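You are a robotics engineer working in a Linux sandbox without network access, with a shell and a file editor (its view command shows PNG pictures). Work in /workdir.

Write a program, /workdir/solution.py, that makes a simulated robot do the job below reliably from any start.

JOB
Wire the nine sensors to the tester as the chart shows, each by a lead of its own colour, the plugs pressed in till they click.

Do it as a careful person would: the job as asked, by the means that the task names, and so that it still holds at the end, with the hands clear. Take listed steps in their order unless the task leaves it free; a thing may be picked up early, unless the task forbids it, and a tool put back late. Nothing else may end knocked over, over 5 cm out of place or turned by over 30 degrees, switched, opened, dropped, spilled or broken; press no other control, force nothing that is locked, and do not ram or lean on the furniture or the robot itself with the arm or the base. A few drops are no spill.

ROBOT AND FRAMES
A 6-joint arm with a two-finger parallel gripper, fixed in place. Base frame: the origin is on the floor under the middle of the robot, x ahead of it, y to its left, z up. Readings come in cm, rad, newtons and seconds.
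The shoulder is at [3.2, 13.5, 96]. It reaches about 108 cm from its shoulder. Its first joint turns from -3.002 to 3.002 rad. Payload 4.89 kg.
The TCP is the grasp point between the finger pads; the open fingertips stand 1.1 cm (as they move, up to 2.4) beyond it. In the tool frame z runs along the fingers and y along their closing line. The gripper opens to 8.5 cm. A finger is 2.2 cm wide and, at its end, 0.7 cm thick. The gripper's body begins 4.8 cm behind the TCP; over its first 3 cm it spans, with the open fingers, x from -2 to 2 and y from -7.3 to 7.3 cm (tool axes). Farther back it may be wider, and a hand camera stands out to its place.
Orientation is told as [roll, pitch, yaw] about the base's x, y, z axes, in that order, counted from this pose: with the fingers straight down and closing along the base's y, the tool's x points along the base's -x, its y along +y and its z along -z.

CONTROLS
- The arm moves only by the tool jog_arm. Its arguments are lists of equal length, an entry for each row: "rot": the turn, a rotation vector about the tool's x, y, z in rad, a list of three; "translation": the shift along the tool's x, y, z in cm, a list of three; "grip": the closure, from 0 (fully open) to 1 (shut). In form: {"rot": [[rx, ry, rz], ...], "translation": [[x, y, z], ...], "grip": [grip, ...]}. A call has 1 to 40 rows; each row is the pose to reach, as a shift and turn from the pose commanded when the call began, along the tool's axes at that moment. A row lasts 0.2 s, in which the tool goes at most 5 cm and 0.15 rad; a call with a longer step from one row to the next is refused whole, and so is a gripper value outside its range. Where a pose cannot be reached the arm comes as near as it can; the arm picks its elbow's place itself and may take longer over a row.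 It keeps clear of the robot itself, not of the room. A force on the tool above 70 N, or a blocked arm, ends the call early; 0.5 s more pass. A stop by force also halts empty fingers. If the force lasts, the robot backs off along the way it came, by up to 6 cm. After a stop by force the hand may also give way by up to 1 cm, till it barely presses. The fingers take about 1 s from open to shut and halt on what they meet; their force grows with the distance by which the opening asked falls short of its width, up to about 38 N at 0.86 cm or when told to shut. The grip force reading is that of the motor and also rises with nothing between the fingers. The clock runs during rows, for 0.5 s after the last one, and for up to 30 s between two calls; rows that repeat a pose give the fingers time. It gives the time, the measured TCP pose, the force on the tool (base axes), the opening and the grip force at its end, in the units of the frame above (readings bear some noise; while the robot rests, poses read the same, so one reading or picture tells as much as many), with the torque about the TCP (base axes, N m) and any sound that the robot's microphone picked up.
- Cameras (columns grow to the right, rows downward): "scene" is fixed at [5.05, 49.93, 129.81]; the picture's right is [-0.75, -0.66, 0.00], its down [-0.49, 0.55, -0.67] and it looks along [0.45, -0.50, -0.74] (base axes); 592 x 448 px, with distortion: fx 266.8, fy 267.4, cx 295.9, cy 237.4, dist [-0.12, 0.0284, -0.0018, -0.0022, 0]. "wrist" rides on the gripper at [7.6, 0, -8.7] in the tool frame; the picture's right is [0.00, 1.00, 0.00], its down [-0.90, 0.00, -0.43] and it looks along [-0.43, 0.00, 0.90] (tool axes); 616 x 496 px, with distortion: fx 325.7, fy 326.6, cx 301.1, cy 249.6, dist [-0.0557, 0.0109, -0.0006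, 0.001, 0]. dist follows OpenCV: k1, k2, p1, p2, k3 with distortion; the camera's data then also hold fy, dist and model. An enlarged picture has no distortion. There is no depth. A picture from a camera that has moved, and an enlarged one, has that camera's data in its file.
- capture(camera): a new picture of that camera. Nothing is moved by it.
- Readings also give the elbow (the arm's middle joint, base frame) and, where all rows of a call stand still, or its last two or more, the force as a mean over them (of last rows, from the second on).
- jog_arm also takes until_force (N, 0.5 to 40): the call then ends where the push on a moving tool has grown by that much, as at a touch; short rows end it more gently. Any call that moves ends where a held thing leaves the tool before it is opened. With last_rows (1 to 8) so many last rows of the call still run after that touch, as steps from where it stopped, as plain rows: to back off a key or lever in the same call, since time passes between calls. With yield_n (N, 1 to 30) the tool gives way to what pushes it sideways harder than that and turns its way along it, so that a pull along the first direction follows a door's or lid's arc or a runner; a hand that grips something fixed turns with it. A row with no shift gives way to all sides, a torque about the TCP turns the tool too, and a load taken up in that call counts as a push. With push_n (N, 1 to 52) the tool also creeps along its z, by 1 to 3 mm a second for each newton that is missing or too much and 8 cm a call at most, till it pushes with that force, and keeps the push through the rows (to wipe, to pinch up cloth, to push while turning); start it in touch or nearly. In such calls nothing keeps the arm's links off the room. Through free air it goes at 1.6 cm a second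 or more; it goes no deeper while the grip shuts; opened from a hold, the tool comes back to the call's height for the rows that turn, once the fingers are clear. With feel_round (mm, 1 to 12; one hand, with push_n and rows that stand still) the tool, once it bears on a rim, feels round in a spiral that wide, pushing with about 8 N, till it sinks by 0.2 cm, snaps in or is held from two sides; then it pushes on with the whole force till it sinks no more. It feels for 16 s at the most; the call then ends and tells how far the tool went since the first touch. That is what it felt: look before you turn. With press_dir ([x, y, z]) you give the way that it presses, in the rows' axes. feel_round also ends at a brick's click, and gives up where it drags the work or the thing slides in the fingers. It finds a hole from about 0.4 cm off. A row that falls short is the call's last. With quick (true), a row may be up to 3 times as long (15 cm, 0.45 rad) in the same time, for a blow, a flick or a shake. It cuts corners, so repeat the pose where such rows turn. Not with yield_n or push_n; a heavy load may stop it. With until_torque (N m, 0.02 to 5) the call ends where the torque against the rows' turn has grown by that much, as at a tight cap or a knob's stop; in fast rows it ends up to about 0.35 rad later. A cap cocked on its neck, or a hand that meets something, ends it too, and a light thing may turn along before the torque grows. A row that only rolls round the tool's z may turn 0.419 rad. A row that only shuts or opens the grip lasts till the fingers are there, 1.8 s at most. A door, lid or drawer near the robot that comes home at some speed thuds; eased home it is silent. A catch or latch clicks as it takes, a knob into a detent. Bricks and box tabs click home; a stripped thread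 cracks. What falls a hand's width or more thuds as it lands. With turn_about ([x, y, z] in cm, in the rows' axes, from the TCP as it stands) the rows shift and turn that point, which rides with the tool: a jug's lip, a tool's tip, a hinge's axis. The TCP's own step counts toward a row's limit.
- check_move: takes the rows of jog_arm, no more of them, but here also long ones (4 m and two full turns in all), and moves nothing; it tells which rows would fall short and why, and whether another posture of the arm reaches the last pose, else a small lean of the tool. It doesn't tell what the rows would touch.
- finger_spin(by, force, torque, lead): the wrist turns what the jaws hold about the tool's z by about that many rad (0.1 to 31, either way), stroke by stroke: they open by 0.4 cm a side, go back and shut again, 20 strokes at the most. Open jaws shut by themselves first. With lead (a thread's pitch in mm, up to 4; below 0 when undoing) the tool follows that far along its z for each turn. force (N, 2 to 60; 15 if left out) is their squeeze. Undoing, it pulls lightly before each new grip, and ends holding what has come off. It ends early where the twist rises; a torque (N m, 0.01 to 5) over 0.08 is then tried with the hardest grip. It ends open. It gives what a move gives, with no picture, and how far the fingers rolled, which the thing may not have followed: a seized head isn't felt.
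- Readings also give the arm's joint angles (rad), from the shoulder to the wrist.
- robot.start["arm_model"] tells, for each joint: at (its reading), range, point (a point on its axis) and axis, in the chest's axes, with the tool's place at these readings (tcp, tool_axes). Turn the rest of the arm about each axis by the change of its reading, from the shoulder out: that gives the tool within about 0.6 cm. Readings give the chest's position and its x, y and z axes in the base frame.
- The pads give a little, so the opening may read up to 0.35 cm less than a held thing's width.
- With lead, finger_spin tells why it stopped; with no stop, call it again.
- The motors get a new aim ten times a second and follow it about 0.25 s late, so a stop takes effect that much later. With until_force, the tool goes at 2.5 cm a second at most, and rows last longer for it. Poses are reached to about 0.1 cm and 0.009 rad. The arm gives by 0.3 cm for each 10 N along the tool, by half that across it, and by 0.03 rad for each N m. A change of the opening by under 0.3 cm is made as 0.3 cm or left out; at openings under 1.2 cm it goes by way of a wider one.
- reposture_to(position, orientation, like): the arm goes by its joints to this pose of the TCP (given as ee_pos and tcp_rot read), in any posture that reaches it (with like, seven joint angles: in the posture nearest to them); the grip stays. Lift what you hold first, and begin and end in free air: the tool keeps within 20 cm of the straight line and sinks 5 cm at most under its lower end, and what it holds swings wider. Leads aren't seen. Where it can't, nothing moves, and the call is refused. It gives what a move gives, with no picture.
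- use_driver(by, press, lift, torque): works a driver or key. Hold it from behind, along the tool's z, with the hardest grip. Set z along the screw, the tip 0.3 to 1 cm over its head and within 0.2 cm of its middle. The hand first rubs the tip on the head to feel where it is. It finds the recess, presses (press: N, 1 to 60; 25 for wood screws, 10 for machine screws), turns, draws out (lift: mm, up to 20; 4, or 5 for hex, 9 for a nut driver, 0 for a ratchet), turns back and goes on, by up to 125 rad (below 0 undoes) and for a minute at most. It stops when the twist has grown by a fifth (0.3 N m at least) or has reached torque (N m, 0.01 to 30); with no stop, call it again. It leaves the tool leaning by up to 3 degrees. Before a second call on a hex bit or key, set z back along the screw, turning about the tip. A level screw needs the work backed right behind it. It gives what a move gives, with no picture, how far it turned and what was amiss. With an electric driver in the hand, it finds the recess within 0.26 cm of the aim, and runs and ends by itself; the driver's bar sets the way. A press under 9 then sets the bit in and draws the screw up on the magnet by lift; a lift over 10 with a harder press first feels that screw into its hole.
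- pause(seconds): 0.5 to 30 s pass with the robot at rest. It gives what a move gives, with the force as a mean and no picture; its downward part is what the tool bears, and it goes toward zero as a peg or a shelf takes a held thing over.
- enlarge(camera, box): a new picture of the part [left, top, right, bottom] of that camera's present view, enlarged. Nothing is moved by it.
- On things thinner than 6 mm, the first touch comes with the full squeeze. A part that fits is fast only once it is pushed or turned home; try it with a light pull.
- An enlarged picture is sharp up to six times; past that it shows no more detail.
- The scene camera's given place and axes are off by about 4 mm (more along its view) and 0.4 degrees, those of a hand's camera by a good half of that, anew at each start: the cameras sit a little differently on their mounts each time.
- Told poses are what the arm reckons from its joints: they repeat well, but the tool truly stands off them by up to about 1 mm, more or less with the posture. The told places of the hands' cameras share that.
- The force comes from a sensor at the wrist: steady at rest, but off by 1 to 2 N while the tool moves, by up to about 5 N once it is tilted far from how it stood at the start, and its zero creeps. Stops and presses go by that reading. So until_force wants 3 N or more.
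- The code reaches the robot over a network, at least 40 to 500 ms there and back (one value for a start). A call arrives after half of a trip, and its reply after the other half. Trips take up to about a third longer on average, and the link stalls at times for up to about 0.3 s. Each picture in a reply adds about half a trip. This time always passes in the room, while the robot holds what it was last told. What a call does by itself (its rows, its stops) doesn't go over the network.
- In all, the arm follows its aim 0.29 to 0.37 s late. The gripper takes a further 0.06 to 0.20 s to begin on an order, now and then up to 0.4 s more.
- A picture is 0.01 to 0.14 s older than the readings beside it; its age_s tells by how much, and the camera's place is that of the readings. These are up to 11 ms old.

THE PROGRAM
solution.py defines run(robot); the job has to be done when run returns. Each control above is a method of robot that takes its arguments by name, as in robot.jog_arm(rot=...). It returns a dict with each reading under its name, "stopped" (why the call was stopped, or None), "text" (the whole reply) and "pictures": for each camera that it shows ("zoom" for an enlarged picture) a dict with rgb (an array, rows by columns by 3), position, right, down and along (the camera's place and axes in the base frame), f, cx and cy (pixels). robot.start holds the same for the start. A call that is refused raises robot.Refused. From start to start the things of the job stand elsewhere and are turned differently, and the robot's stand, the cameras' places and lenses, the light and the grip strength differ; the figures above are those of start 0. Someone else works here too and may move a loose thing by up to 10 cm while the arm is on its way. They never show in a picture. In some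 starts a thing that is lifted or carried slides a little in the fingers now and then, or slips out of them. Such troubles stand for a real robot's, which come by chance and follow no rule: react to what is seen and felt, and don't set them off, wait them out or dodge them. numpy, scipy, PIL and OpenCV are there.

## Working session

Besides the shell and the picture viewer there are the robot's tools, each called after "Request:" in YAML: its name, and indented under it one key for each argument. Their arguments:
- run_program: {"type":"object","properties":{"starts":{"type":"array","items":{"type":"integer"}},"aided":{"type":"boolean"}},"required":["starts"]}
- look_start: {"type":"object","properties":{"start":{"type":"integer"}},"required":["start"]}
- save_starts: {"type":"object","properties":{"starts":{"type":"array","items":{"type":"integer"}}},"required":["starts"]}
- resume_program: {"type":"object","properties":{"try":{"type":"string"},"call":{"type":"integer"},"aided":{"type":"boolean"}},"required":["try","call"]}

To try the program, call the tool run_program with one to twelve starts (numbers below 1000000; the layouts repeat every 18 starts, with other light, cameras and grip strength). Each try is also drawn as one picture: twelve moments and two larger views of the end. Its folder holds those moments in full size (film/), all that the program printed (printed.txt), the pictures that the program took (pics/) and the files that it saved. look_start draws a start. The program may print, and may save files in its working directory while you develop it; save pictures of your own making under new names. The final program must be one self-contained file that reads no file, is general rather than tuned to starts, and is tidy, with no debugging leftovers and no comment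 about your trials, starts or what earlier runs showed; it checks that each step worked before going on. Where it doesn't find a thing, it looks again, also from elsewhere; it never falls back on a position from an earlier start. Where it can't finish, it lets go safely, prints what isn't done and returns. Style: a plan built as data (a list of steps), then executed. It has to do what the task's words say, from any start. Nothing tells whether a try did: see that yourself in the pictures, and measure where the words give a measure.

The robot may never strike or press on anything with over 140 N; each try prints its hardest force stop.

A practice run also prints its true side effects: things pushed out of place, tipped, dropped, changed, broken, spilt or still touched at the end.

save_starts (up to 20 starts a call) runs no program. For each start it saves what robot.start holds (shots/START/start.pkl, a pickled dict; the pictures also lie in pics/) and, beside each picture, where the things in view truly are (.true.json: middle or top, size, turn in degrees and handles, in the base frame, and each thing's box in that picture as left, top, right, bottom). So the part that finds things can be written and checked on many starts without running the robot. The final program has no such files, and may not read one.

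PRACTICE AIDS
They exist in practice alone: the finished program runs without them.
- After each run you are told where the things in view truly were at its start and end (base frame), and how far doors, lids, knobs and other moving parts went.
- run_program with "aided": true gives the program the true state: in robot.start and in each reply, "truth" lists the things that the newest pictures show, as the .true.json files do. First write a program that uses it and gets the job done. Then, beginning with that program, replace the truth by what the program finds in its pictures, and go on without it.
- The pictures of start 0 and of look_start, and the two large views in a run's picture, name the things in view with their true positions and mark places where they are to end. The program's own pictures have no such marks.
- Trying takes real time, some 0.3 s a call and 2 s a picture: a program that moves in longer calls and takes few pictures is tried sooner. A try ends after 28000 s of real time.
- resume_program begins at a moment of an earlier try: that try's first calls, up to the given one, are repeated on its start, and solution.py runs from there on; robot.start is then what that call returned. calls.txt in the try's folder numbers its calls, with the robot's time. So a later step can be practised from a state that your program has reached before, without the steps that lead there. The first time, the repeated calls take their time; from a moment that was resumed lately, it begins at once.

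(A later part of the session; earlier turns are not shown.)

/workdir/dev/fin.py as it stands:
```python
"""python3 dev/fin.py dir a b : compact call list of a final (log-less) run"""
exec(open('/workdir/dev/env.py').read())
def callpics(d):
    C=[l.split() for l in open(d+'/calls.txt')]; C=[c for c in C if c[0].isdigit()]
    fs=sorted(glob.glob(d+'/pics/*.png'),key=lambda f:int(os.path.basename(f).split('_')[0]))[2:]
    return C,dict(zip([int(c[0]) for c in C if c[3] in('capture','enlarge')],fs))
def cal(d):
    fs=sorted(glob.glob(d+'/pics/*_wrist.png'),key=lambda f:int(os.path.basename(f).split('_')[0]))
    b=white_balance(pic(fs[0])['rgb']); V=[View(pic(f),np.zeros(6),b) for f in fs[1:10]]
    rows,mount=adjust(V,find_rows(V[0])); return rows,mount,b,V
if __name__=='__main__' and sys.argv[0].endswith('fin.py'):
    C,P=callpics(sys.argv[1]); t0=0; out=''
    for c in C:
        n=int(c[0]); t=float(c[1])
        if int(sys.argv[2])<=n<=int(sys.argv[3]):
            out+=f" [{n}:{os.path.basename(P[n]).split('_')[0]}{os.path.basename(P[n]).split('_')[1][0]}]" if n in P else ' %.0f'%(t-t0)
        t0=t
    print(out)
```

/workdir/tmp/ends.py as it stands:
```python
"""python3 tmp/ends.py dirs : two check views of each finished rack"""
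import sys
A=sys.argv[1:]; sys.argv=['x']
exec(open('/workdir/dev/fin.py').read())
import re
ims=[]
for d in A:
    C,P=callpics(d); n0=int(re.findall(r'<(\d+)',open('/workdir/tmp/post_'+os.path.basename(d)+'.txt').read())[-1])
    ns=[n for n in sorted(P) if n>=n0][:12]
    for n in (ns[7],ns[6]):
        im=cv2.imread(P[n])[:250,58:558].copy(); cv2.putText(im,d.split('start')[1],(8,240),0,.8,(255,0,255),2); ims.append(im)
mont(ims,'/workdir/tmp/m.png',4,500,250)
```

View /workdir/tmp/m.png

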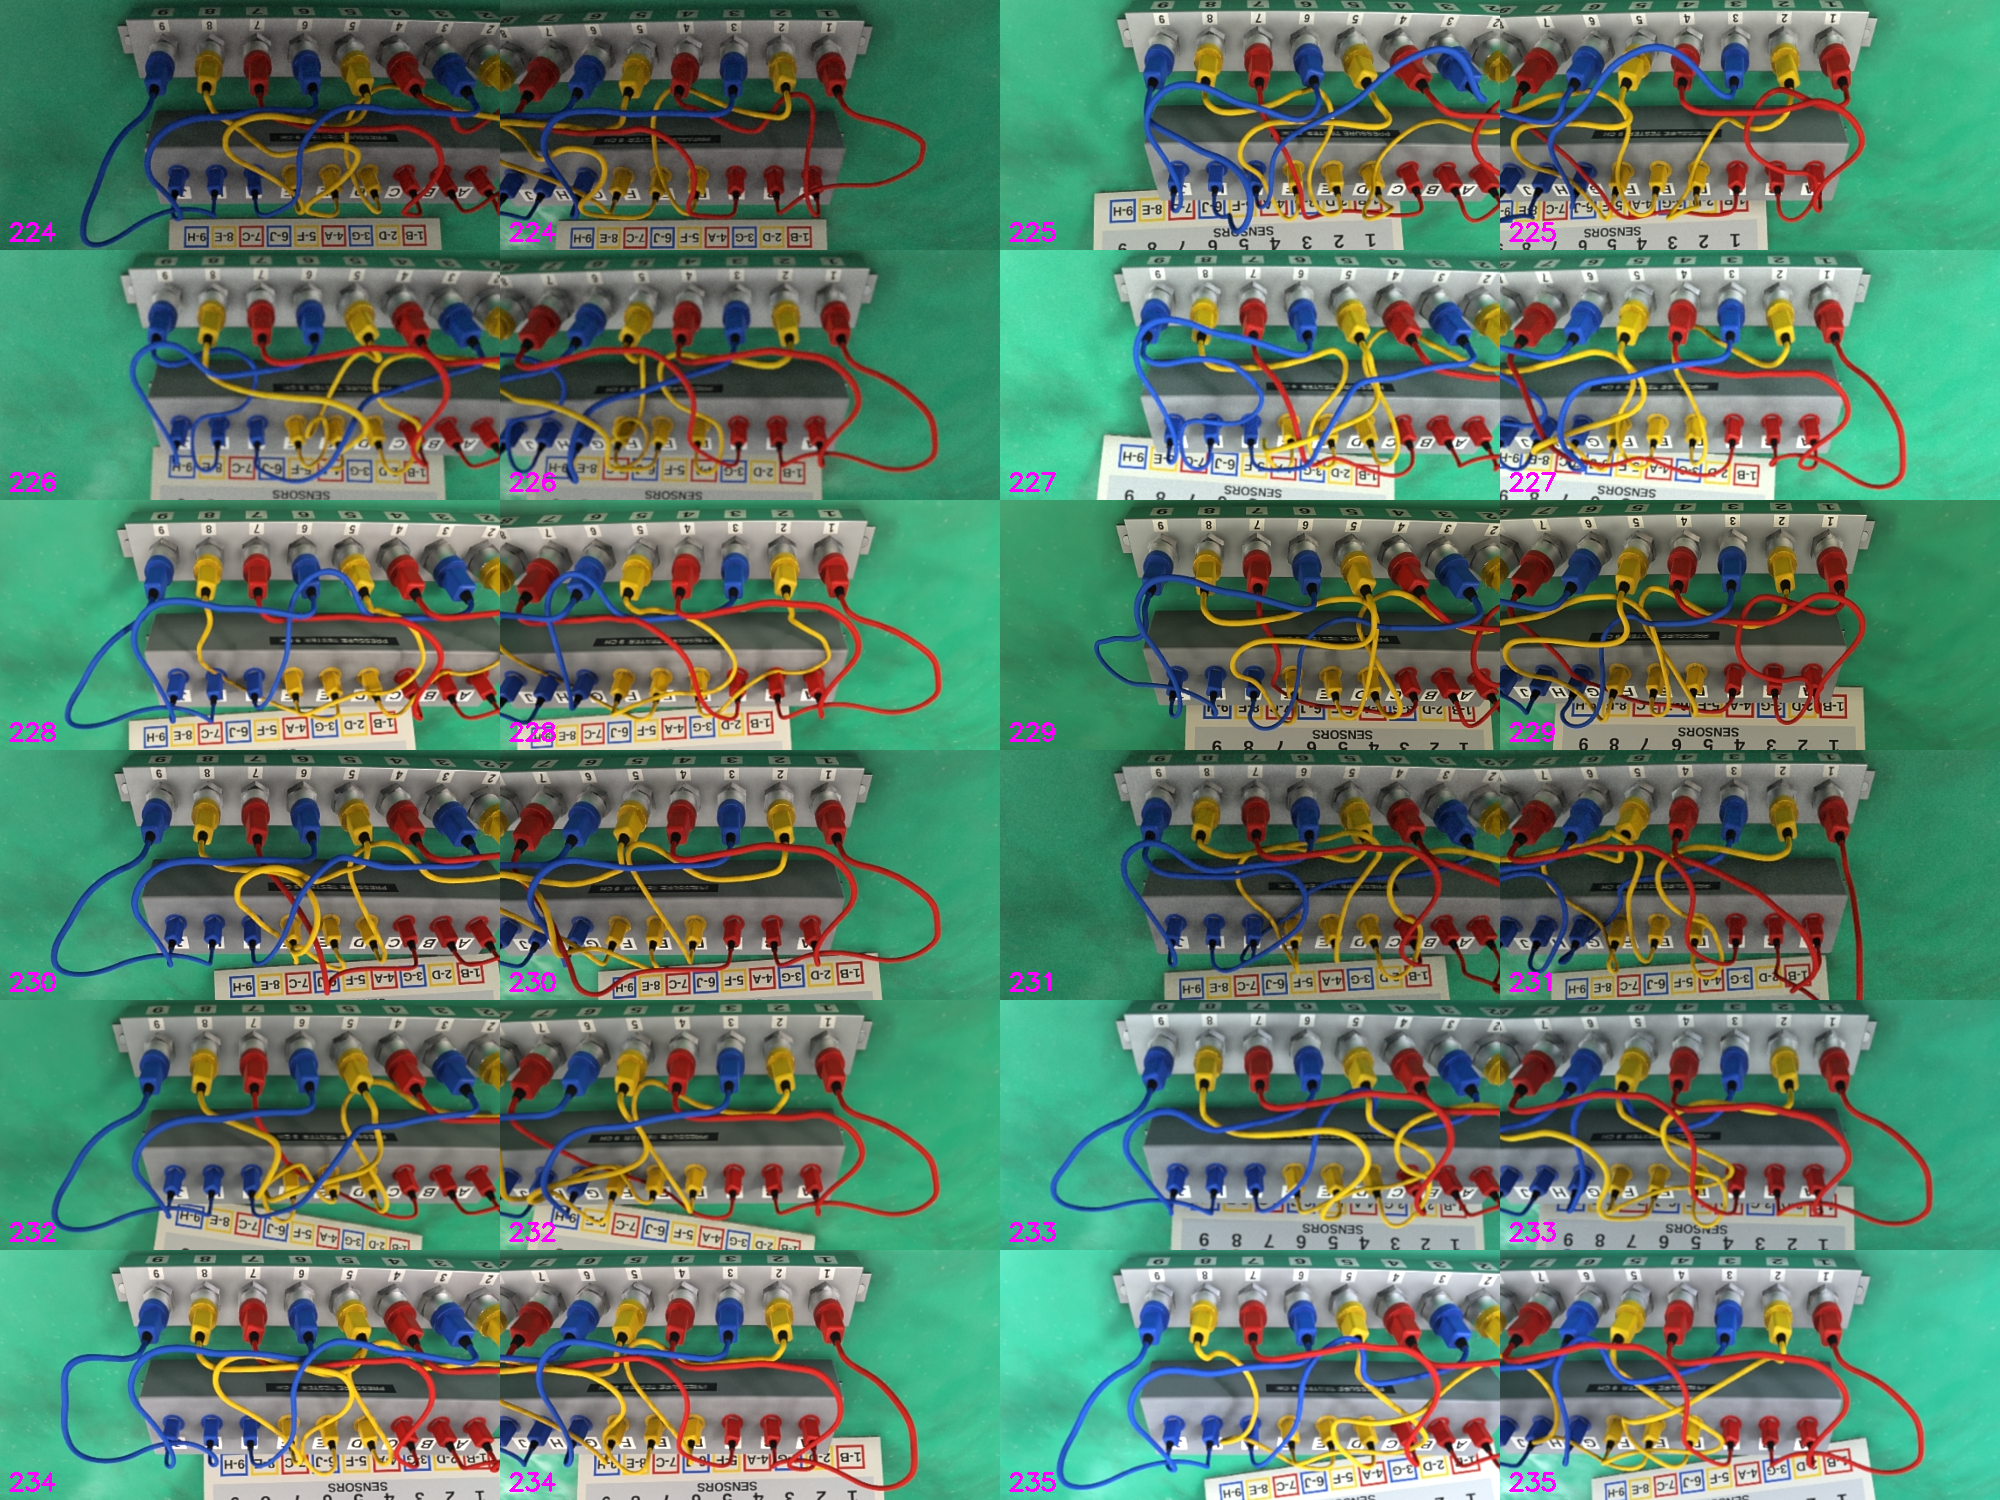

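Request:
run_program:
  starts: [236,237,238,239,240,241,242,243,244,245,246,247]

```text
start 236: the program ran to its end; ended at 1465 s after 591 calls; force stops 0; side effects: none; picture: runs/074_start236/film.png
truly, at the start (base frame, cm): red lead middle [59.9, 26.1, 74.5]; red plug middle [59.0, 16.2, 74.7], turned 164.0 degrees; red plug middle [62.3, 17.7, 74.7], turned -98.0 degrees; yellow lead middle [50.6, 15.0, 74.3]; yellow plug middle [49.2, 5.7, 74.7], turned -88.0 degrees; yellow plug middle [53.2, 5.9, 74.7], turned -52.0 degrees; blue lead middle [49.7, -37.7, 74.3]; blue plug middle [48.4, -28.3, 74.7], turned -91.0 degrees; blue plug middle [52.4, -28.5, 74.7], turned -26.0 degrees; red lead middle [63.7, 24.9, 75.7]; red plug middle [67.5, 16.3, 74.7], turned -155.0 degrees; red plug middle [68.9, 17.5, 74.9], turned -142.0 degrees; yellow lead middle [51.2, -15.5, 74.3]; yellow plug middle [50.3, -6.1, 74.7], turned -93.0 degrees; yellow plug middle [54.2, -6.6, 74.7], turned -28.0 degrees; blue lead middle [68.1, -46.0, 74.4]
truly, at the end (base frame, cm): red lead middle [68.4, -9.2, 87.4]; red plug middle [65.5, -19.0, 82.0], turned -90.0 degrees; red plug middle [76.1, -3.0, 82.5], turned 56.0 degrees; yellow lead middle [71.9, -8.5, 85.0]; yellow plug middle [65.5, -10.9, 82.1], turned -105.0 degrees; yellow plug middle [76.0, -15.0, 82.4], turned 37.0 degrees; blue lead middle [69.1, -12.8, 86.9]; blue plug middle [65.5, -3.1, 82.1], turned -75.0 degrees; blue plug middle [76.0, -19.0, 82.4], turned 124.0 degrees; red lead middle [69.5, 0.9, 85.3]; red plug middle [65.5, -7.1, 82.1], turned -180.0 degrees; yellow lead middle [73.1, -19.2, 85.7]; yellow plug middle [76.0, -11.1, 82.5], turned 48.0 degrees; yellow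 plug middle [65.4, -23.0, 82.1], turned 75.0 degrees; blue lead middle [70.0, -21.5, 90.2]; blue plug middle [65.5, -15.0, 82.1], turned 179.0 degrees
Another attempt at 4-A: the fingers did not get hold of the plug.
All nine sensors are wired.

start 237: the program ran to its end; ended at 1337 s after 518 calls; force stops 0; side effects: none; picture: runs/074_start237/film.png
truly, at the start (base frame, cm): red lead middle [61.9, 35.1, 74.3]; red plug middle [60.1, 25.9, 74.7], turned -90.0 degrees; red plug middle [64.1, 26.0, 74.7], turned -54.0 degrees; yellow lead middle [54.6, 31.2, 74.3]; yellow plug middle [50.2, 22.8, 74.7], turned -107.0 degrees; yellow plug middle [54.0, 21.7, 74.7], turned -71.0 degrees; blue lead middle [45.5, -38.5, 74.2]; blue plug middle [49.0, -29.7, 74.7], turned -122.0 degrees; blue plug middle [52.4, -31.9, 74.7], turned -21.0 degrees; red lead middle [68.6, 39.2, 74.3]; red plug middle [67.9, 29.8, 74.7], turned -83.0 degrees; red plug middle [71.9, 30.3, 74.7], turned -47.0 degrees; yellow lead middle [54.3, -12.9, 74.3]; yellow plug middle [51.9, -4.9, 74.7], turned -130.0 degrees; yellow plug middle [55.9, -4.5, 74.7], turned -63.0 degrees; blue lead middle [56.6, -28.1, 74.3]
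truly, at the end (base frame, cm): red lead middle [68.6, 0.9, 87.4]; red plug middle [65.5, -9.0, 82.1], turned -91.0 degrees; red plug middle [76.0, 7.0, 82.4], turned 56.0 degrees; yellow lead middle [70.8, 1.3, 85.4]; yellow plug middle [65.5, -1.0, 82.0], turned -105.0 degrees; yellow plug middle [76.0, -5.0, 82.4], turned 22.0 degrees; blue lead middle [70.3, -12.8, 85.7]; blue plug middle [76.0, -13.0, 82.5], turned 5.0 degrees; blue plug middle [65.5, -17.0, 82.0], turned 75.0 degrees; red lead middle [70.6, 17.1, 87.6]; red plug middle [65.5, 14.9, 82.0], turned -89.0 degrees; red plug middle [76.0, 11.0, 82.4], turned 39.0 degrees; yellow lead middle [68.9, -3.4, 85.9]; yellow plug middle [76.0, -1.0, 82.4], turned -132.0 degrees; yellow plug middle [65.5, -13.1, 82.1], turned 73.0 degrees; blue lead middle [68.4, -2.8, 86.9]
All nine sensors are wired.

start 238: the program ran to its end; ended at 1495 s after 575 calls; force stops 0; side effects: none; picture: runs/074_start238/film.png
truly, at the start (base frame, cm): red lead middle [69.2, 27.5, 74.3]; red plug middle [65.0, 19.1, 74.7], turned -106.0 degrees; red plug middle [68.9, 18.1, 74.7], turned -70.0 degrees; yellow lead middle [60.2, 36.8, 74.3]; yellow plug middle [58.0, 27.6, 74.7], turned -93.0 degrees; yellow plug middle [62.0, 27.5, 74.7], turned -56.0 degrees; blue lead middle [60.2, -32.4, 74.3]; blue plug middle [59.4, -23.0, 74.7], turned -94.0 degrees; blue plug middle [63.4, -23.5, 74.7], turned -29.0 degrees; red lead middle [79.0, 42.9, 74.3]; red plug middle [77.9, 33.5, 74.7], turned -86.0 degrees; red plug middle [81.8, 33.9, 74.7], turned -50.0 degrees; yellow lead middle [68.3, -0.4, 74.3]; yellow plug middle [65.8, 8.7, 74.7], turned -84.0 degrees; yellow plug middle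 [69.8, 8.9, 74.7], turned -19.0 degrees; blue lead middle [79.4, -34.4, 74.3]
truly, at the end (base frame, cm): red lead middle [82.5, 3.2, 85.1]; red plug middle [75.5, -4.0, 82.0], turned -105.0 degrees; red plug middle [86.0, 12.0, 82.4], turned -110.0 degrees; yellow lead middle [79.8, -0.2, 85.6]; yellow plug middle [75.5, -8.0, 82.0], turned -105.0 degrees; yellow plug middle [86.0, 4.0, 82.4], turned -177.0 degrees; blue lead middle [78.6, 2.6, 86.8]; blue plug middle [75.5, 12.0, 82.0], turned -90.0 degrees; blue plug middle [86.0, -4.0, 82.4], turned 108.0 degrees; red lead middle [80.4, 20.3, 89.6]; red plug middle [75.5, 20.0, 82.0], turned -90.0 degrees; red plug middle [86.0, 16.0, 82.4], turned 84.0 degrees; yellow lead middle [79.5, 9.0, 81.7]; yellow plug middle [75.5, 16.1, 82.1], turned -75.0 degrees; yellow plug middle [86.0, 8.0, 82.5], turned 115.0 degrees; blue lead middle [80.4, -12.5, 89.6]
Another attempt at 7-C: something is in the way.
All nine sensors are wired.

start 239: the program ran to its end; ended at 1415 s after 536 calls; force stops 0; side effects: none; picture: runs/074_start239/film.png
truly, at the start (base frame, cm): red lead middle [18.5, 49.0, 74.3]; red plug middle [25.8, 42.9, 74.7], turned -27.0 degrees; red plug middle [27.6, 46.5, 74.7], turned 5.0 degrees; yellow lead middle [11.2, 60.8, 74.3]; yellow plug middle [18.7, 55.1, 74.7], turned -26.0 degrees; yellow plug middle [20.4, 58.8, 74.7], turned 10.0 degrees; blue lead middle [61.2, 4.9, 74.3]; blue plug middle [57.3, 13.5, 74.7], turned -77.0 degrees; blue plug middle [61.2, 14.4, 74.7], turned 20.0 degrees; red lead middle [20.9, 70.0, 74.3]; red plug middle [27.5, 63.3, 74.7], turned -35.0 degrees; red plug middle [29.7, 66.7, 74.7], turned 2.0 degrees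; yellow lead middle [39.6, 30.9, 74.3]; yellow plug middle [32.3, 36.9, 74.7], turned -49.0 degrees; yellow plug middle [35.4, 39.4, 74.7], turned 16.0 degrees; blue lead middle [76.5, 19.5, 74.3]
truly, at the end (base frame, cm): red lead middle [48.7, 49.3, 85.3]; red plug middle [48.8, 58.7, 82.4], turned 101.0 degrees; yellow lead middle [53.9, 44.2, 85.7]; yellow plug middle [57.3, 50.2, 82.4], turned 17.0 degrees; yellow plug middle [47.0, 45.6, 82.0], turned 150.0 degrees; blue lead middle [52.5, 47.1, 85.8]; blue plug middle [60.1, 47.4, 82.5], turned 48.0 degrees; blue plug middle [41.4, 51.2, 82.1], turned 120.0 degrees; red lead middle [38.1, 61.6, 88.4]; red plug middle [35.7, 56.9, 82.0], turned -44.0 degrees; red plug middle [45.9, 61.6, 82.4], turned 100.0 degrees; yellow lead middle [46.5, 51.5, 84.8]; yellow plug middle [38.5, 54.1, 82.0], turned -29.0 degrees; yellow plug middle [51.6, 55.9, 82.4], turned -170.0 degrees; blue lead middle [63.1, 36.7, 88.7]; blue plug middle [58.3, 34.3, 82.0], turned -45.0 degrees
All nine sensors are wired.

start 240: the program ran to its end; ended at 1471 s after 545 calls; force stops 0; side effects: none; picture: runs/074_start240/film.png
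truly, at the start (base frame, cm): red lead middle [69.7, 38.4, 74.3]; red plug middle [67.6, 29.2, 74.7], turned -84.0 degrees; red plug middle [71.6, 29.2, 74.7], turned -24.0 degrees; yellow lead middle [57.4, 22.4, 74.3]; yellow plug middle [60.5, 13.5, 74.7], turned -98.0 degrees; yellow plug middle [63.9, 15.5, 74.7], turned -71.0 degrees; blue lead middle [60.0, -37.2, 74.3]; blue plug middle [59.0, -27.8, 74.7], turned -93.0 degrees; blue plug middle [62.9, -28.2, 74.7], turned -28.0 degrees; red lead middle [75.7, 36.3, 74.3]; red plug middle [77.0, 26.9, 74.7], turned 129.0 degrees; red plug middle [80.7, 28.3, 74.7], turned -54.0 degrees; yellow lead middle [65.9, -0.3, 74.3]; yellow plug middle [66.0, 9.1, 74.7], turned -100.0 degrees; yellow plug middle [69.9, 8.2, 74.7], turned -35.0 degrees; blue lead middle [79.3, -41.2, 74.3]
truly, at the end (base frame, cm): red lead middle [78.5, 0.5, 87.2]; red plug middle [75.5, -9.0, 82.1], turned -90.0 degrees; red plug middle [86.0, 7.0, 82.4], turned 71.0 degrees; yellow lead middle [80.7, -6.6, 86.0]; yellow plug middle [86.0, -5.0, 82.4], turned -71.0 degrees; yellow plug middle [75.5, -1.0, 82.1], turned 105.0 degrees; blue lead middle [78.8, -2.6, 86.8]; blue plug middle [75.5, 7.0, 82.0], turned -74.0 degrees; blue plug middle [86.0, -9.0, 82.4], turned 102.0 degrees; red lead middle [80.7, 16.3, 88.3]; red plug middle [75.5, 15.0, 82.0], turned -89.0 degrees; red plug middle [86.0, 11.0, 82.4], turned 76.0 degrees; yellow lead middle [79.4, -4.8, 84.3]; yellow plug middle [86.0, -1.0, 82.5], turned -110.0 degrees; yellow plug middle [75.5, -13.0, 82.0], turned 74.0 degrees; blue lead middle [80.2, -11.1, 88.2]
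All nine sensors are wired.

start 241: the program ran to its end; ended at 1605 s after 667 calls; force stops 0; side effects: none; picture: runs/074_start241/film.png
truly, at the start (base frame, cm): red lead middle [58.6, 30.0, 74.3]; red plug middle [58.7, 20.6, 74.7], turned -78.0 degrees; red plug middle [62.6, 21.5, 74.7], turned -42.0 degrees; yellow lead middle [69.7, 37.4, 74.3]; yellow plug middle [66.9, 28.4, 74.7], turned -97.0 degrees; yellow plug middle [70.9, 28.0, 74.7], turned -60.0 degrees; blue lead middle [57.1, -21.3, 74.3]; blue plug middle [59.2, -12.1, 74.7], turned -23.0 degrees; blue plug middle [62.8, -13.7, 74.7], turned 9.0 degrees; red lead middle [82.9, 42.7, 74.3]; red plug middle [77.6, 34.6, 74.7], turned 64.0 degrees; red plug middle [81.8, 33.6, 74.7], turned -137.0 degrees; yellow lead middle [63.6, -6.1, 74.3]; yellow plug middle [63.8, 3.4, 74.7], turned -81.0 degrees; yellow plug middle [67.5, 1.8, 74.7], turned -69.0 degrees; blue lead middle [81.6, -35.1, 74.7]
truly, at the end (base frame, cm): red lead middle [79.5, 5.2, 86.4]; red plug middle [75.5, -4.0, 82.1], turned -93.0 degrees; red plug middle [86.0, 12.0, 82.4], turned 79.0 degrees; yellow lead middle [79.1, 9.8, 88.0]; yellow plug middle [75.5, 16.0, 82.0], turned -105.0 degrees; yellow plug middle [86.0, 8.0, 82.4], turned 73.0 degrees; blue lead middle [80.8, 1.6, 86.4]; blue plug middle [86.0, -4.0, 82.5], turned 2.0 degrees; blue plug middle [75.6, 11.9, 82.1], turned 75.0 degrees; red lead middle [78.2, 15.5, 86.2]; red plug middle [75.5, 8.0, 82.0], turned -164.0 degrees; yellow lead middle [80.7, -0.8, 82.8]; yellow plug middle [86.0, 4.0, 82.5], turned -20.0 degrees; yellow plug middle [75.5, -8.0, 82.1], turned 74.0 degrees; blue lead middle [81.1, -7.1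, 89.7]; blue plug middle [75.5, 0.0, 82.1], turned -91.0 degrees
Another attempt at 9-H: the plug is not where it was.
Another attempt at 1-B: the plug is not where it was.
Wiring 6-J: no lead of that colour can be got at.
Another attempt at 6-J: the plug is not where it was.
All nine sensors are wired.

start 242: the program ran to its end; ended at 1451 s after 561 calls; force stops 0; side effects: none; picture: runs/074_start242/film.png
truly, at the start (base frame, cm): red lead middle [54.3, 17.6, 74.3]; red plug middle [54.1, 8.1, 74.7], turned -72.0 degrees; red plug middle [58.1, 8.9, 74.7], turned -27.0 degrees; yellow lead middle [55.9, 29.6, 74.3]; yellow plug middle [53.3, 20.5, 74.7], turned -94.0 degrees; yellow plug middle [57.3, 20.3, 74.7], turned -43.0 degrees; blue lead middle [57.4, -51.4, 74.3]; blue plug middle [53.4, -42.8, 74.7], turned -74.0 degrees; blue plug middle [57.3, -41.9, 74.7], turned -9.0 degrees; red lead middle [74.6, 28.0, 74.3]; red plug middle [73.2, 18.6, 74.7], turned -87.0 degrees; red plug middle [77.2, 18.9, 74.7], turned -51.0 degrees; yellow lead middle [63.5, -23.2, 74.3]; yellow plug middle [59.0, -14.8, 74.7], turned -71.0 degrees; yellow plug middle [62.8, -13.7, 74.7], turned -6.0 degrees; blue lead middle [76.3, -48.4, 74.3]
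truly, at the end (base frame, cm): red lead middle [73.6, -9.4, 87.2]; red plug middle [70.5, -19.0, 82.0], turned -91.0 degrees; red plug middle [81.0, -3.0, 82.4], turned 56.0 degrees; yellow lead middle [78.3, -0.3, 84.5]; yellow plug middle [70.5, 1.0, 82.0], turned -105.0 degrees; yellow plug middle [81.0, -7.0, 82.4], turned 44.0 degrees; blue lead middle [73.2, -12.8, 86.9]; blue plug middle [70.5, -3.0, 82.0], turned -90.0 degrees; blue plug middle [81.0, -19.0, 82.4], turned 101.0 degrees; red lead middle [75.5, 6.7, 88.5]; red plug middle [70.5, 4.9, 82.1], turned -90.0 degrees; red plug middle [81.0, 1.0, 82.4], turned 54.0 degrees; yellow lead middle [75.1, -16.9, 86.8]; yellow plug middle [70.6, -11.0, 82.1], turned -75.0 degrees; yellow plug middle [81.0, -15.0, 82.4], turned 109.0 degrees; blue lead middle [75.7, -27.9, 89.0]
All nine sensors are wired.

start 243: the program ran to its end; ended at 1550 s after 587 calls; force stops 0; side effects: none; picture: runs/074_start243/film.png
truly, at the start (base frame, cm): red lead middle [63.5, 19.4, 74.3]; red plug middle [62.9, 9.8, 74.7], turned 70.0 degrees; red plug middle [66.3, 12.0, 74.7], turned -119.0 degrees; yellow lead middle [60.6, 34.3, 74.3]; yellow plug middle [57.9, 25.2, 74.7], turned -107.0 degrees; yellow plug middle [61.9, 24.9, 74.7], turned 174.0 degrees; blue lead middle [67.7, -29.2, 74.6]; blue plug middle [63.4, -22.2, 74.7], turned -117.0 degrees; blue plug middle [67.2, -21.0, 74.7], turned -31.0 degrees; red lead middle [78.0, 34.5, 74.3]; red plug middle [78.0, 25.0, 74.7], turned -79.0 degrees; red plug middle [81.9, 25.9, 74.7], turned -43.0 degrees; yellow lead middle [66.4, -18.3, 75.0]; yellow plug middle [62.5, -14.3, 74.7], turned 179.0 degrees; yellow plug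 middle [66.4, -13.6, 74.7], turned -145.0 degrees; blue lead middle [76.9, -44.1, 74.3]
truly, at the end (base frame, cm): red lead middle [83.9, -7.2, 86.3]; red plug middle [75.5, -14.0, 82.0], turned -89.0 degrees; red plug middle [86.0, 2.0, 82.4], turned -11.0 degrees; yellow lead middle [79.5, -10.8, 86.8]; yellow plug middle [75.5, -18.0, 82.0], turned -105.0 degrees; yellow plug middle [86.0, -6.0, 82.4], turned 62.0 degrees; blue lead middle [79.9, -7.7, 84.2]; blue plug middle [75.5, 1.9, 82.1], turned -73.0 degrees; blue plug middle [86.0, -14.0, 82.4], turned 26.0 degrees; red lead middle [80.7, 11.3, 88.4]; red plug middle [75.5, 9.9, 82.0], turned -89.0 degrees; red plug middle [86.0, 6.0, 82.4], turned 77.0 degrees; yellow lead middle [83.4, -7.6, 83.2]; yellow plug middle [86.0, -10.0, 82.4], turned -81.0 degrees; yellow plug middle [75.5, -6.1, 82.1], turned -148.0 degrees; blue lead middle [80.5, -21.2, 90.4]
Another attempt at 5-F: the plug sits badly in the fingers.
Another attempt at 7-C: the plug sits badly in the fingers.
All nine sensors are wired.

start 244: the program ran to its end; ended at 1702 s after 664 calls; force stops 0; side effects: none; picture: runs/074_start244/film.png
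truly, at the start (base frame, cm): red lead middle [60.9, 19.4, 74.3]; red plug middle [61.0, 9.9, 74.7], turned -79.0 degrees; red plug middle [64.9, 10.8, 74.7], turned -42.0 degrees; yellow lead middle [54.5, 22.1, 74.3]; yellow plug middle [53.3, 12.7, 74.7], turned -87.0 degrees; yellow plug middle [57.3, 13.0, 74.7], turned -50.0 degrees; blue lead middle [57.9, -30.3, 74.5]; blue plug middle [59.2, -20.7, 74.7], turned 141.0 degrees; blue plug middle [62.8, -22.5, 74.7], turned -27.0 degrees; red lead middle [75.7, 29.5, 74.3]; red plug middle [69.9, 22.0, 74.7], turned -117.0 degrees; red plug middle [73.5, 20.3, 74.7], turned -81.0 degrees; yellow lead middle [56.6, -19.4, 74.5]; yellow plug middle [55.8, -13.9, 74.7], turned 60.0 degrees; yellow plug middle [59.8, -13.7, 74.7], turned -22.0 degrees; blue lead middle [74.1, -41.7, 74.3]
truly, at the end (base frame, cm): red lead middle [73.0, -4.3, 86.8]; red plug middle [70.5, -14.0, 82.1], turned -91.0 degrees; red plug middle [81.0, 2.0, 82.4], turned 56.0 degrees; yellow lead middle [74.6, -10.8, 87.2]; yellow plug middle [70.5, -18.1, 82.1], turned -106.0 degrees; yellow plug middle [81.0, -6.0, 82.4], turned 48.0 degrees; blue lead middle [73.5, -7.8, 87.1]; blue plug middle [70.5, 2.0, 82.0], turned -75.0 degrees; blue plug middle [81.0, -14.0, 82.4], turned 102.0 degrees; red lead middle [75.5, 11.5, 88.5]; red plug middle [70.5, 10.0, 82.0], turned -90.0 degrees; red plug middle [81.0, 6.0, 82.4], turned 54.0 degrees; yellow lead middle [77.3, -7.2, 83.6]; yellow plug middle [70.5, -6.0, 82.0], turned 141.0 degrees; yellow plug middle [81.0, -10.0, 82.4], turned 129.0 degrees; blue lead middle [75.5, -22.5, 89.8]
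Another attempt at 3-G: the plug sits badly in the fingers.
All nine sensors are wired.

start 245: the program ran to its end; ended at 1664 s after 614 calls; force stops 0; side effects: none; picture: runs/074_start245/film.png
truly, at the start (base frame, cm): red lead middle [65.0, 24.3, 74.4]; red plug middle [65.9, 14.9, 74.7], turned -153.0 degrees; red plug middle [69.5, 16.6, 74.7], turned -71.0 degrees; yellow lead middle [65.7, 32.6, 74.3]; yellow plug middle [66.9, 23.2, 74.7], turned 114.0 degrees; yellow plug middle [70.7, 24.6, 74.7], turned -24.0 degrees; blue lead middle [67.8, -40.8, 74.5]; blue plug middle [64.5, -31.9, 74.7], turned -90.0 degrees; blue plug middle [68.0, -31.3, 74.7], turned -79.0 degrees; red lead middle [74.0, 32.4, 74.3]; red plug middle [76.0, 23.2, 74.7], turned -67.0 degrees; red plug middle [79.6, 24.9, 74.7], turned -31.0 degrees; yellow lead middle [75.0, -11.3, 74.3]; yellow plug middle [69.9, -3.8, 74.7], turned -101.0 degrees; yellow plug middle [73.3, -1.7, 74.7], turned 94.0 degrees; blue lead middle [82.3, -40.9, 74.3]
truly, at the end (base frame, cm): red lead middle [89.0, -2.3, 86.7]; red plug middle [80.6, -9.0, 82.1], turned -105.0 degrees; yellow lead middle [84.4, -5.0, 85.9]; yellow plug middle [80.5, -12.9, 82.0], turned -106.0 degrees; yellow plug middle [91.0, -1.0, 82.4], turned -177.0 degrees; blue lead middle [86.6, 0.1, 88.9]; blue plug middle [91.0, -8.9, 82.5], turned 94.0 degrees; blue plug middle [80.5, 6.9, 82.1], turned 0.0 degrees; red lead middle [86.2, 14.0, 91.1]; red plug middle [80.6, 15.0, 82.1], turned -91.0 degrees; red plug middle [90.9, 11.1, 82.5], turned -1.0 degrees; yellow lead middle [85.6, 5.6, 82.2]; yellow plug middle [80.5, 11.1, 82.0], turned -75.0 degrees; yellow plug middle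 [91.0, 3.0, 82.5], turned 8.0 degrees; blue lead middle [84.6, -12.9, 90.2]; blue plug middle [80.5, -16.9, 82.0], turned -91.0 degrees
Another attempt at 7-C: the plug sits badly in the fingers.
All nine sensors are wired.

start 246: the program ran to its end; ended at 1301 s after 525 calls; force stops 0; side effects: none; picture: runs/074_start246/film.png
truly, at the start (base frame, cm): red lead middle [63.8, 18.8, 74.3]; red plug middle [59.1, 10.7, 74.7], turned -109.0 degrees; red plug middle [62.9, 9.4, 74.7], turned -73.0 degrees; yellow lead middle [50.0, 22.9, 74.3]; yellow plug middle [47.5, 13.7, 74.7], turned -94.0 degrees; yellow plug middle [51.5, 13.5, 74.7], turned -58.0 degrees; blue lead middle [59.9, -38.1, 74.3]; blue plug middle [55.9, -29.5, 74.7], turned 104.0 degrees; blue plug middle [59.8, -28.6, 74.7], turned 35.0 degrees; red lead middle [70.7, 21.2, 74.3]; red plug middle [68.1, 12.1, 74.7], turned -95.0 degrees; red plug middle [72.1, 11.8, 74.7], turned -59.0 degrees; yellow lead middle [55.6, -22.0, 74.3]; yellow plug middle [52.7, -14.1, 74.7], turned -120.0 degrees; yellow plug middle [56.3, -12.5, 74.7], turned -124.0 degrees; blue lead middle [69.4, -56.4, 74.3]
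truly, at the end (base frame, cm): red lead middle [68.0, -14.3, 86.9]; red plug middle [65.5, -24.0, 82.0], turned -90.0 degrees; red plug middle [76.0, -8.0, 82.4], turned 57.0 degrees; yellow lead middle [72.7, -4.0, 83.8]; yellow plug middle [65.4, -4.1, 82.1], turned -106.0 degrees; yellow plug middle [76.0, -11.9, 82.5], turned -151.0 degrees; blue lead middle [68.7, -17.8, 87.0]; blue plug middle [65.5, -8.0, 82.0], turned -89.0 degrees; blue plug middle [76.0, -24.0, 82.4], turned 117.0 degrees; red lead middle [70.5, 2.0, 88.2]; red plug middle [65.5, -0.1, 82.1], turned -89.0 degrees; red plug middle [76.0, -4.0, 82.4], turned 24.0 degrees; yellow lead middle [74.1, -23.8, 83.6]; yellow plug middle [76.0, -16.0, 82.4], turned 48.0 degrees; yellow plug middle [65.4, -28.0, 82.1], turned 74.0 degrees; blue lead middle [70.5, -32.1, 90.1]
All nine sensors are wired.

start 247: the program ran to its end; ended at 1669 s after 606 calls; force stops 0; side effects: none; picture: runs/074_start247/film.png
truly, at the start (base frame, cm): red lead middle [65.1, 8.1, 74.3]; red plug middle [59.5, 0.2, 74.7], turned 57.0 degrees; red plug middle [63.4, -0.7, 74.7], turned -132.0 degrees; yellow lead middle [59.9, 21.9, 74.3]; yellow plug middle [62.1, 12.7, 74.7], turned -65.0 degrees; yellow plug middle [65.7, 14.4, 74.7], turned 22.0 degrees; blue lead middle [65.6, -39.9, 74.3]; blue plug middle [63.6, -31.7, 74.7], turned -124.0 degrees; blue plug middle [67.4, -30.4, 74.7], turned -64.0 degrees; red lead middle [78.6, 18.2, 74.3]; red plug middle [78.1, 8.8, 74.7], turned -82.0 degrees; red plug middle [82.1, 9.5, 74.7], turned -46.0 degrees; yellow lead middle [66.5, -28.4, 74.3]; yellow plug middle [61.6, -20.3, 74.7], turned -52.0 degrees; yellow plug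 middle [65.4, -19.0, 74.7], turned 24.0 degrees; blue lead middle [78.7, -53.7, 74.3]
truly, at the end (base frame, cm): red lead middle [83.2, -17.5, 84.3]; red plug middle [75.5, -24.0, 82.0], turned -104.0 degrees; red plug middle [86.0, -8.0, 82.4], turned -124.0 degrees; yellow lead middle [81.0, -21.1, 86.2]; yellow plug middle [75.5, -16.0, 82.0], turned -105.0 degrees; yellow plug middle [86.0, -20.0, 82.4], turned -171.0 degrees; blue lead middle [83.1, -15.1, 87.4]; blue plug middle [86.0, -24.0, 82.4], turned 86.0 degrees; blue plug middle [75.5, -8.0, 82.0], turned 0.0 degrees; red lead middle [80.6, -3.5, 86.5]; red plug middle [86.0, -4.0, 82.4], turned 175.0 degrees; red plug middle [75.5, 0.0, 82.0], turned 105.0 degrees; yellow lead middle [79.5, -11.3, 85.3]; yellow plug middle [75.5, -4.0, 82.0], turned -75.0 degrees; yellow plug middle [86.0, -12.0, 82.4], turned 114.0 degrees; blue lead middle [81.5, -33.4, 85.2]
Another attempt at 2-D: something is in the way.
Another attempt at 7-C: the plug sits badly in the fingers.
All nine sensors are wired.
```

```bash
cd /workdir; cmp solution.py bak/final_d.py && echo same; python3 dev/post.py runs/074_* 2>&1 | cut -c1-900
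```

```text
same
074_start236 5@33 F@60 8@86 E@119 3@145 G@172 G@181 2@207 D@241 7@267 C@296 C@305 1@331 B@358 4@425 A@452 9@477 H@504 6@530 J@557 <567 >
074_start237 5@32 F@59 8@85 E@111 2@137 D@164 7@190 C@217 3@243 G@270 9@296 H@323 6@349 J@376 1@402 B@430 4@457 A@484 <494 >
074_start238 2@32 D@59 7@85 C@140 8@168 E@195 E@204 1@230 B@259 4@285 4@296 A@322 5@348 F@375 3@401 G@428 9@454 H@481 6@507 J@534 <544 D:0.18 E:inf>
074_start239 2@32 D@59 7@85 C@112 8@145 E@171 5@199 F@226 3@252 G@279 1@305 B@332 9@358 H@385 6@411 J@438 4@475 A@502 <512 >
074_start240 8@32 E@59 5@92 F@119 3@147 G@174 2@199 D@226 9@252 H@279 6@305 J@331 7@364 C@391 1@419 B@446 4@484 A@511 <521 >
074_start241 8@32 E@59 2@84 D@113 5@139 F@166 7@192 C@219 3@245 G@272 9@313 H@340 1@368 B@411 A@465 <509 6:inf J:inf> <533 2:inf 3:inf 6:inf J:inf> 6@604 J@633 <643 F:0.13>
074_start242 5@32 F@59 8@85 E@119 2@152 D@179 7@207 C@236 1@262 B@291 4@318 4@327 A@356 3@382 G@409 9@436 H@463 6@500 J@527 <537 8:0.13 A:0.14 C:0.12 D:0.14 E:0.12>
074_start243 5@32 F@94 3@120 G@147 8@173 E@200 2@226 D@253 9@279 H@306 7@332 C@389 6@416 J@445 1@471 B@498 4@524 A@553 <563 5:0.12>
074_start244 5@39 5@78 F@104 3@140 3@219 G@246 8@276 E@302 2@328 D@355 9@381 H@408 6@434 J@461 7@487 C@514 1@540 B@567 4@604 A@631 <640 >
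074_start245 2@32 D@59 7@92 C@153 8@181 E@208 1@234 B@261 4@299 4@304 A@331 5@370 F@397 3@432 G@459 9@487 H@514 6@551 J@580 <590 B:0.13>
074_start246 5@32 F@59 8@85 E@119 2@145 D@172 3@198 G@227 9@253 H@280 6@306 J@333 7@359 C@386 1@411 B@438 4@464 A@491 <501 >
074_start247 2@33 D@82 7@108 C@179 8@205 E@232 1@258 B@285 4@311 A@338 5@364 F@392 F@401 3@427 G@453 H@507 J@572 <582 >
```

```bash
cd /workdir && python3 tmp/ends.py runs/074_*
```

```text
(no output)
```

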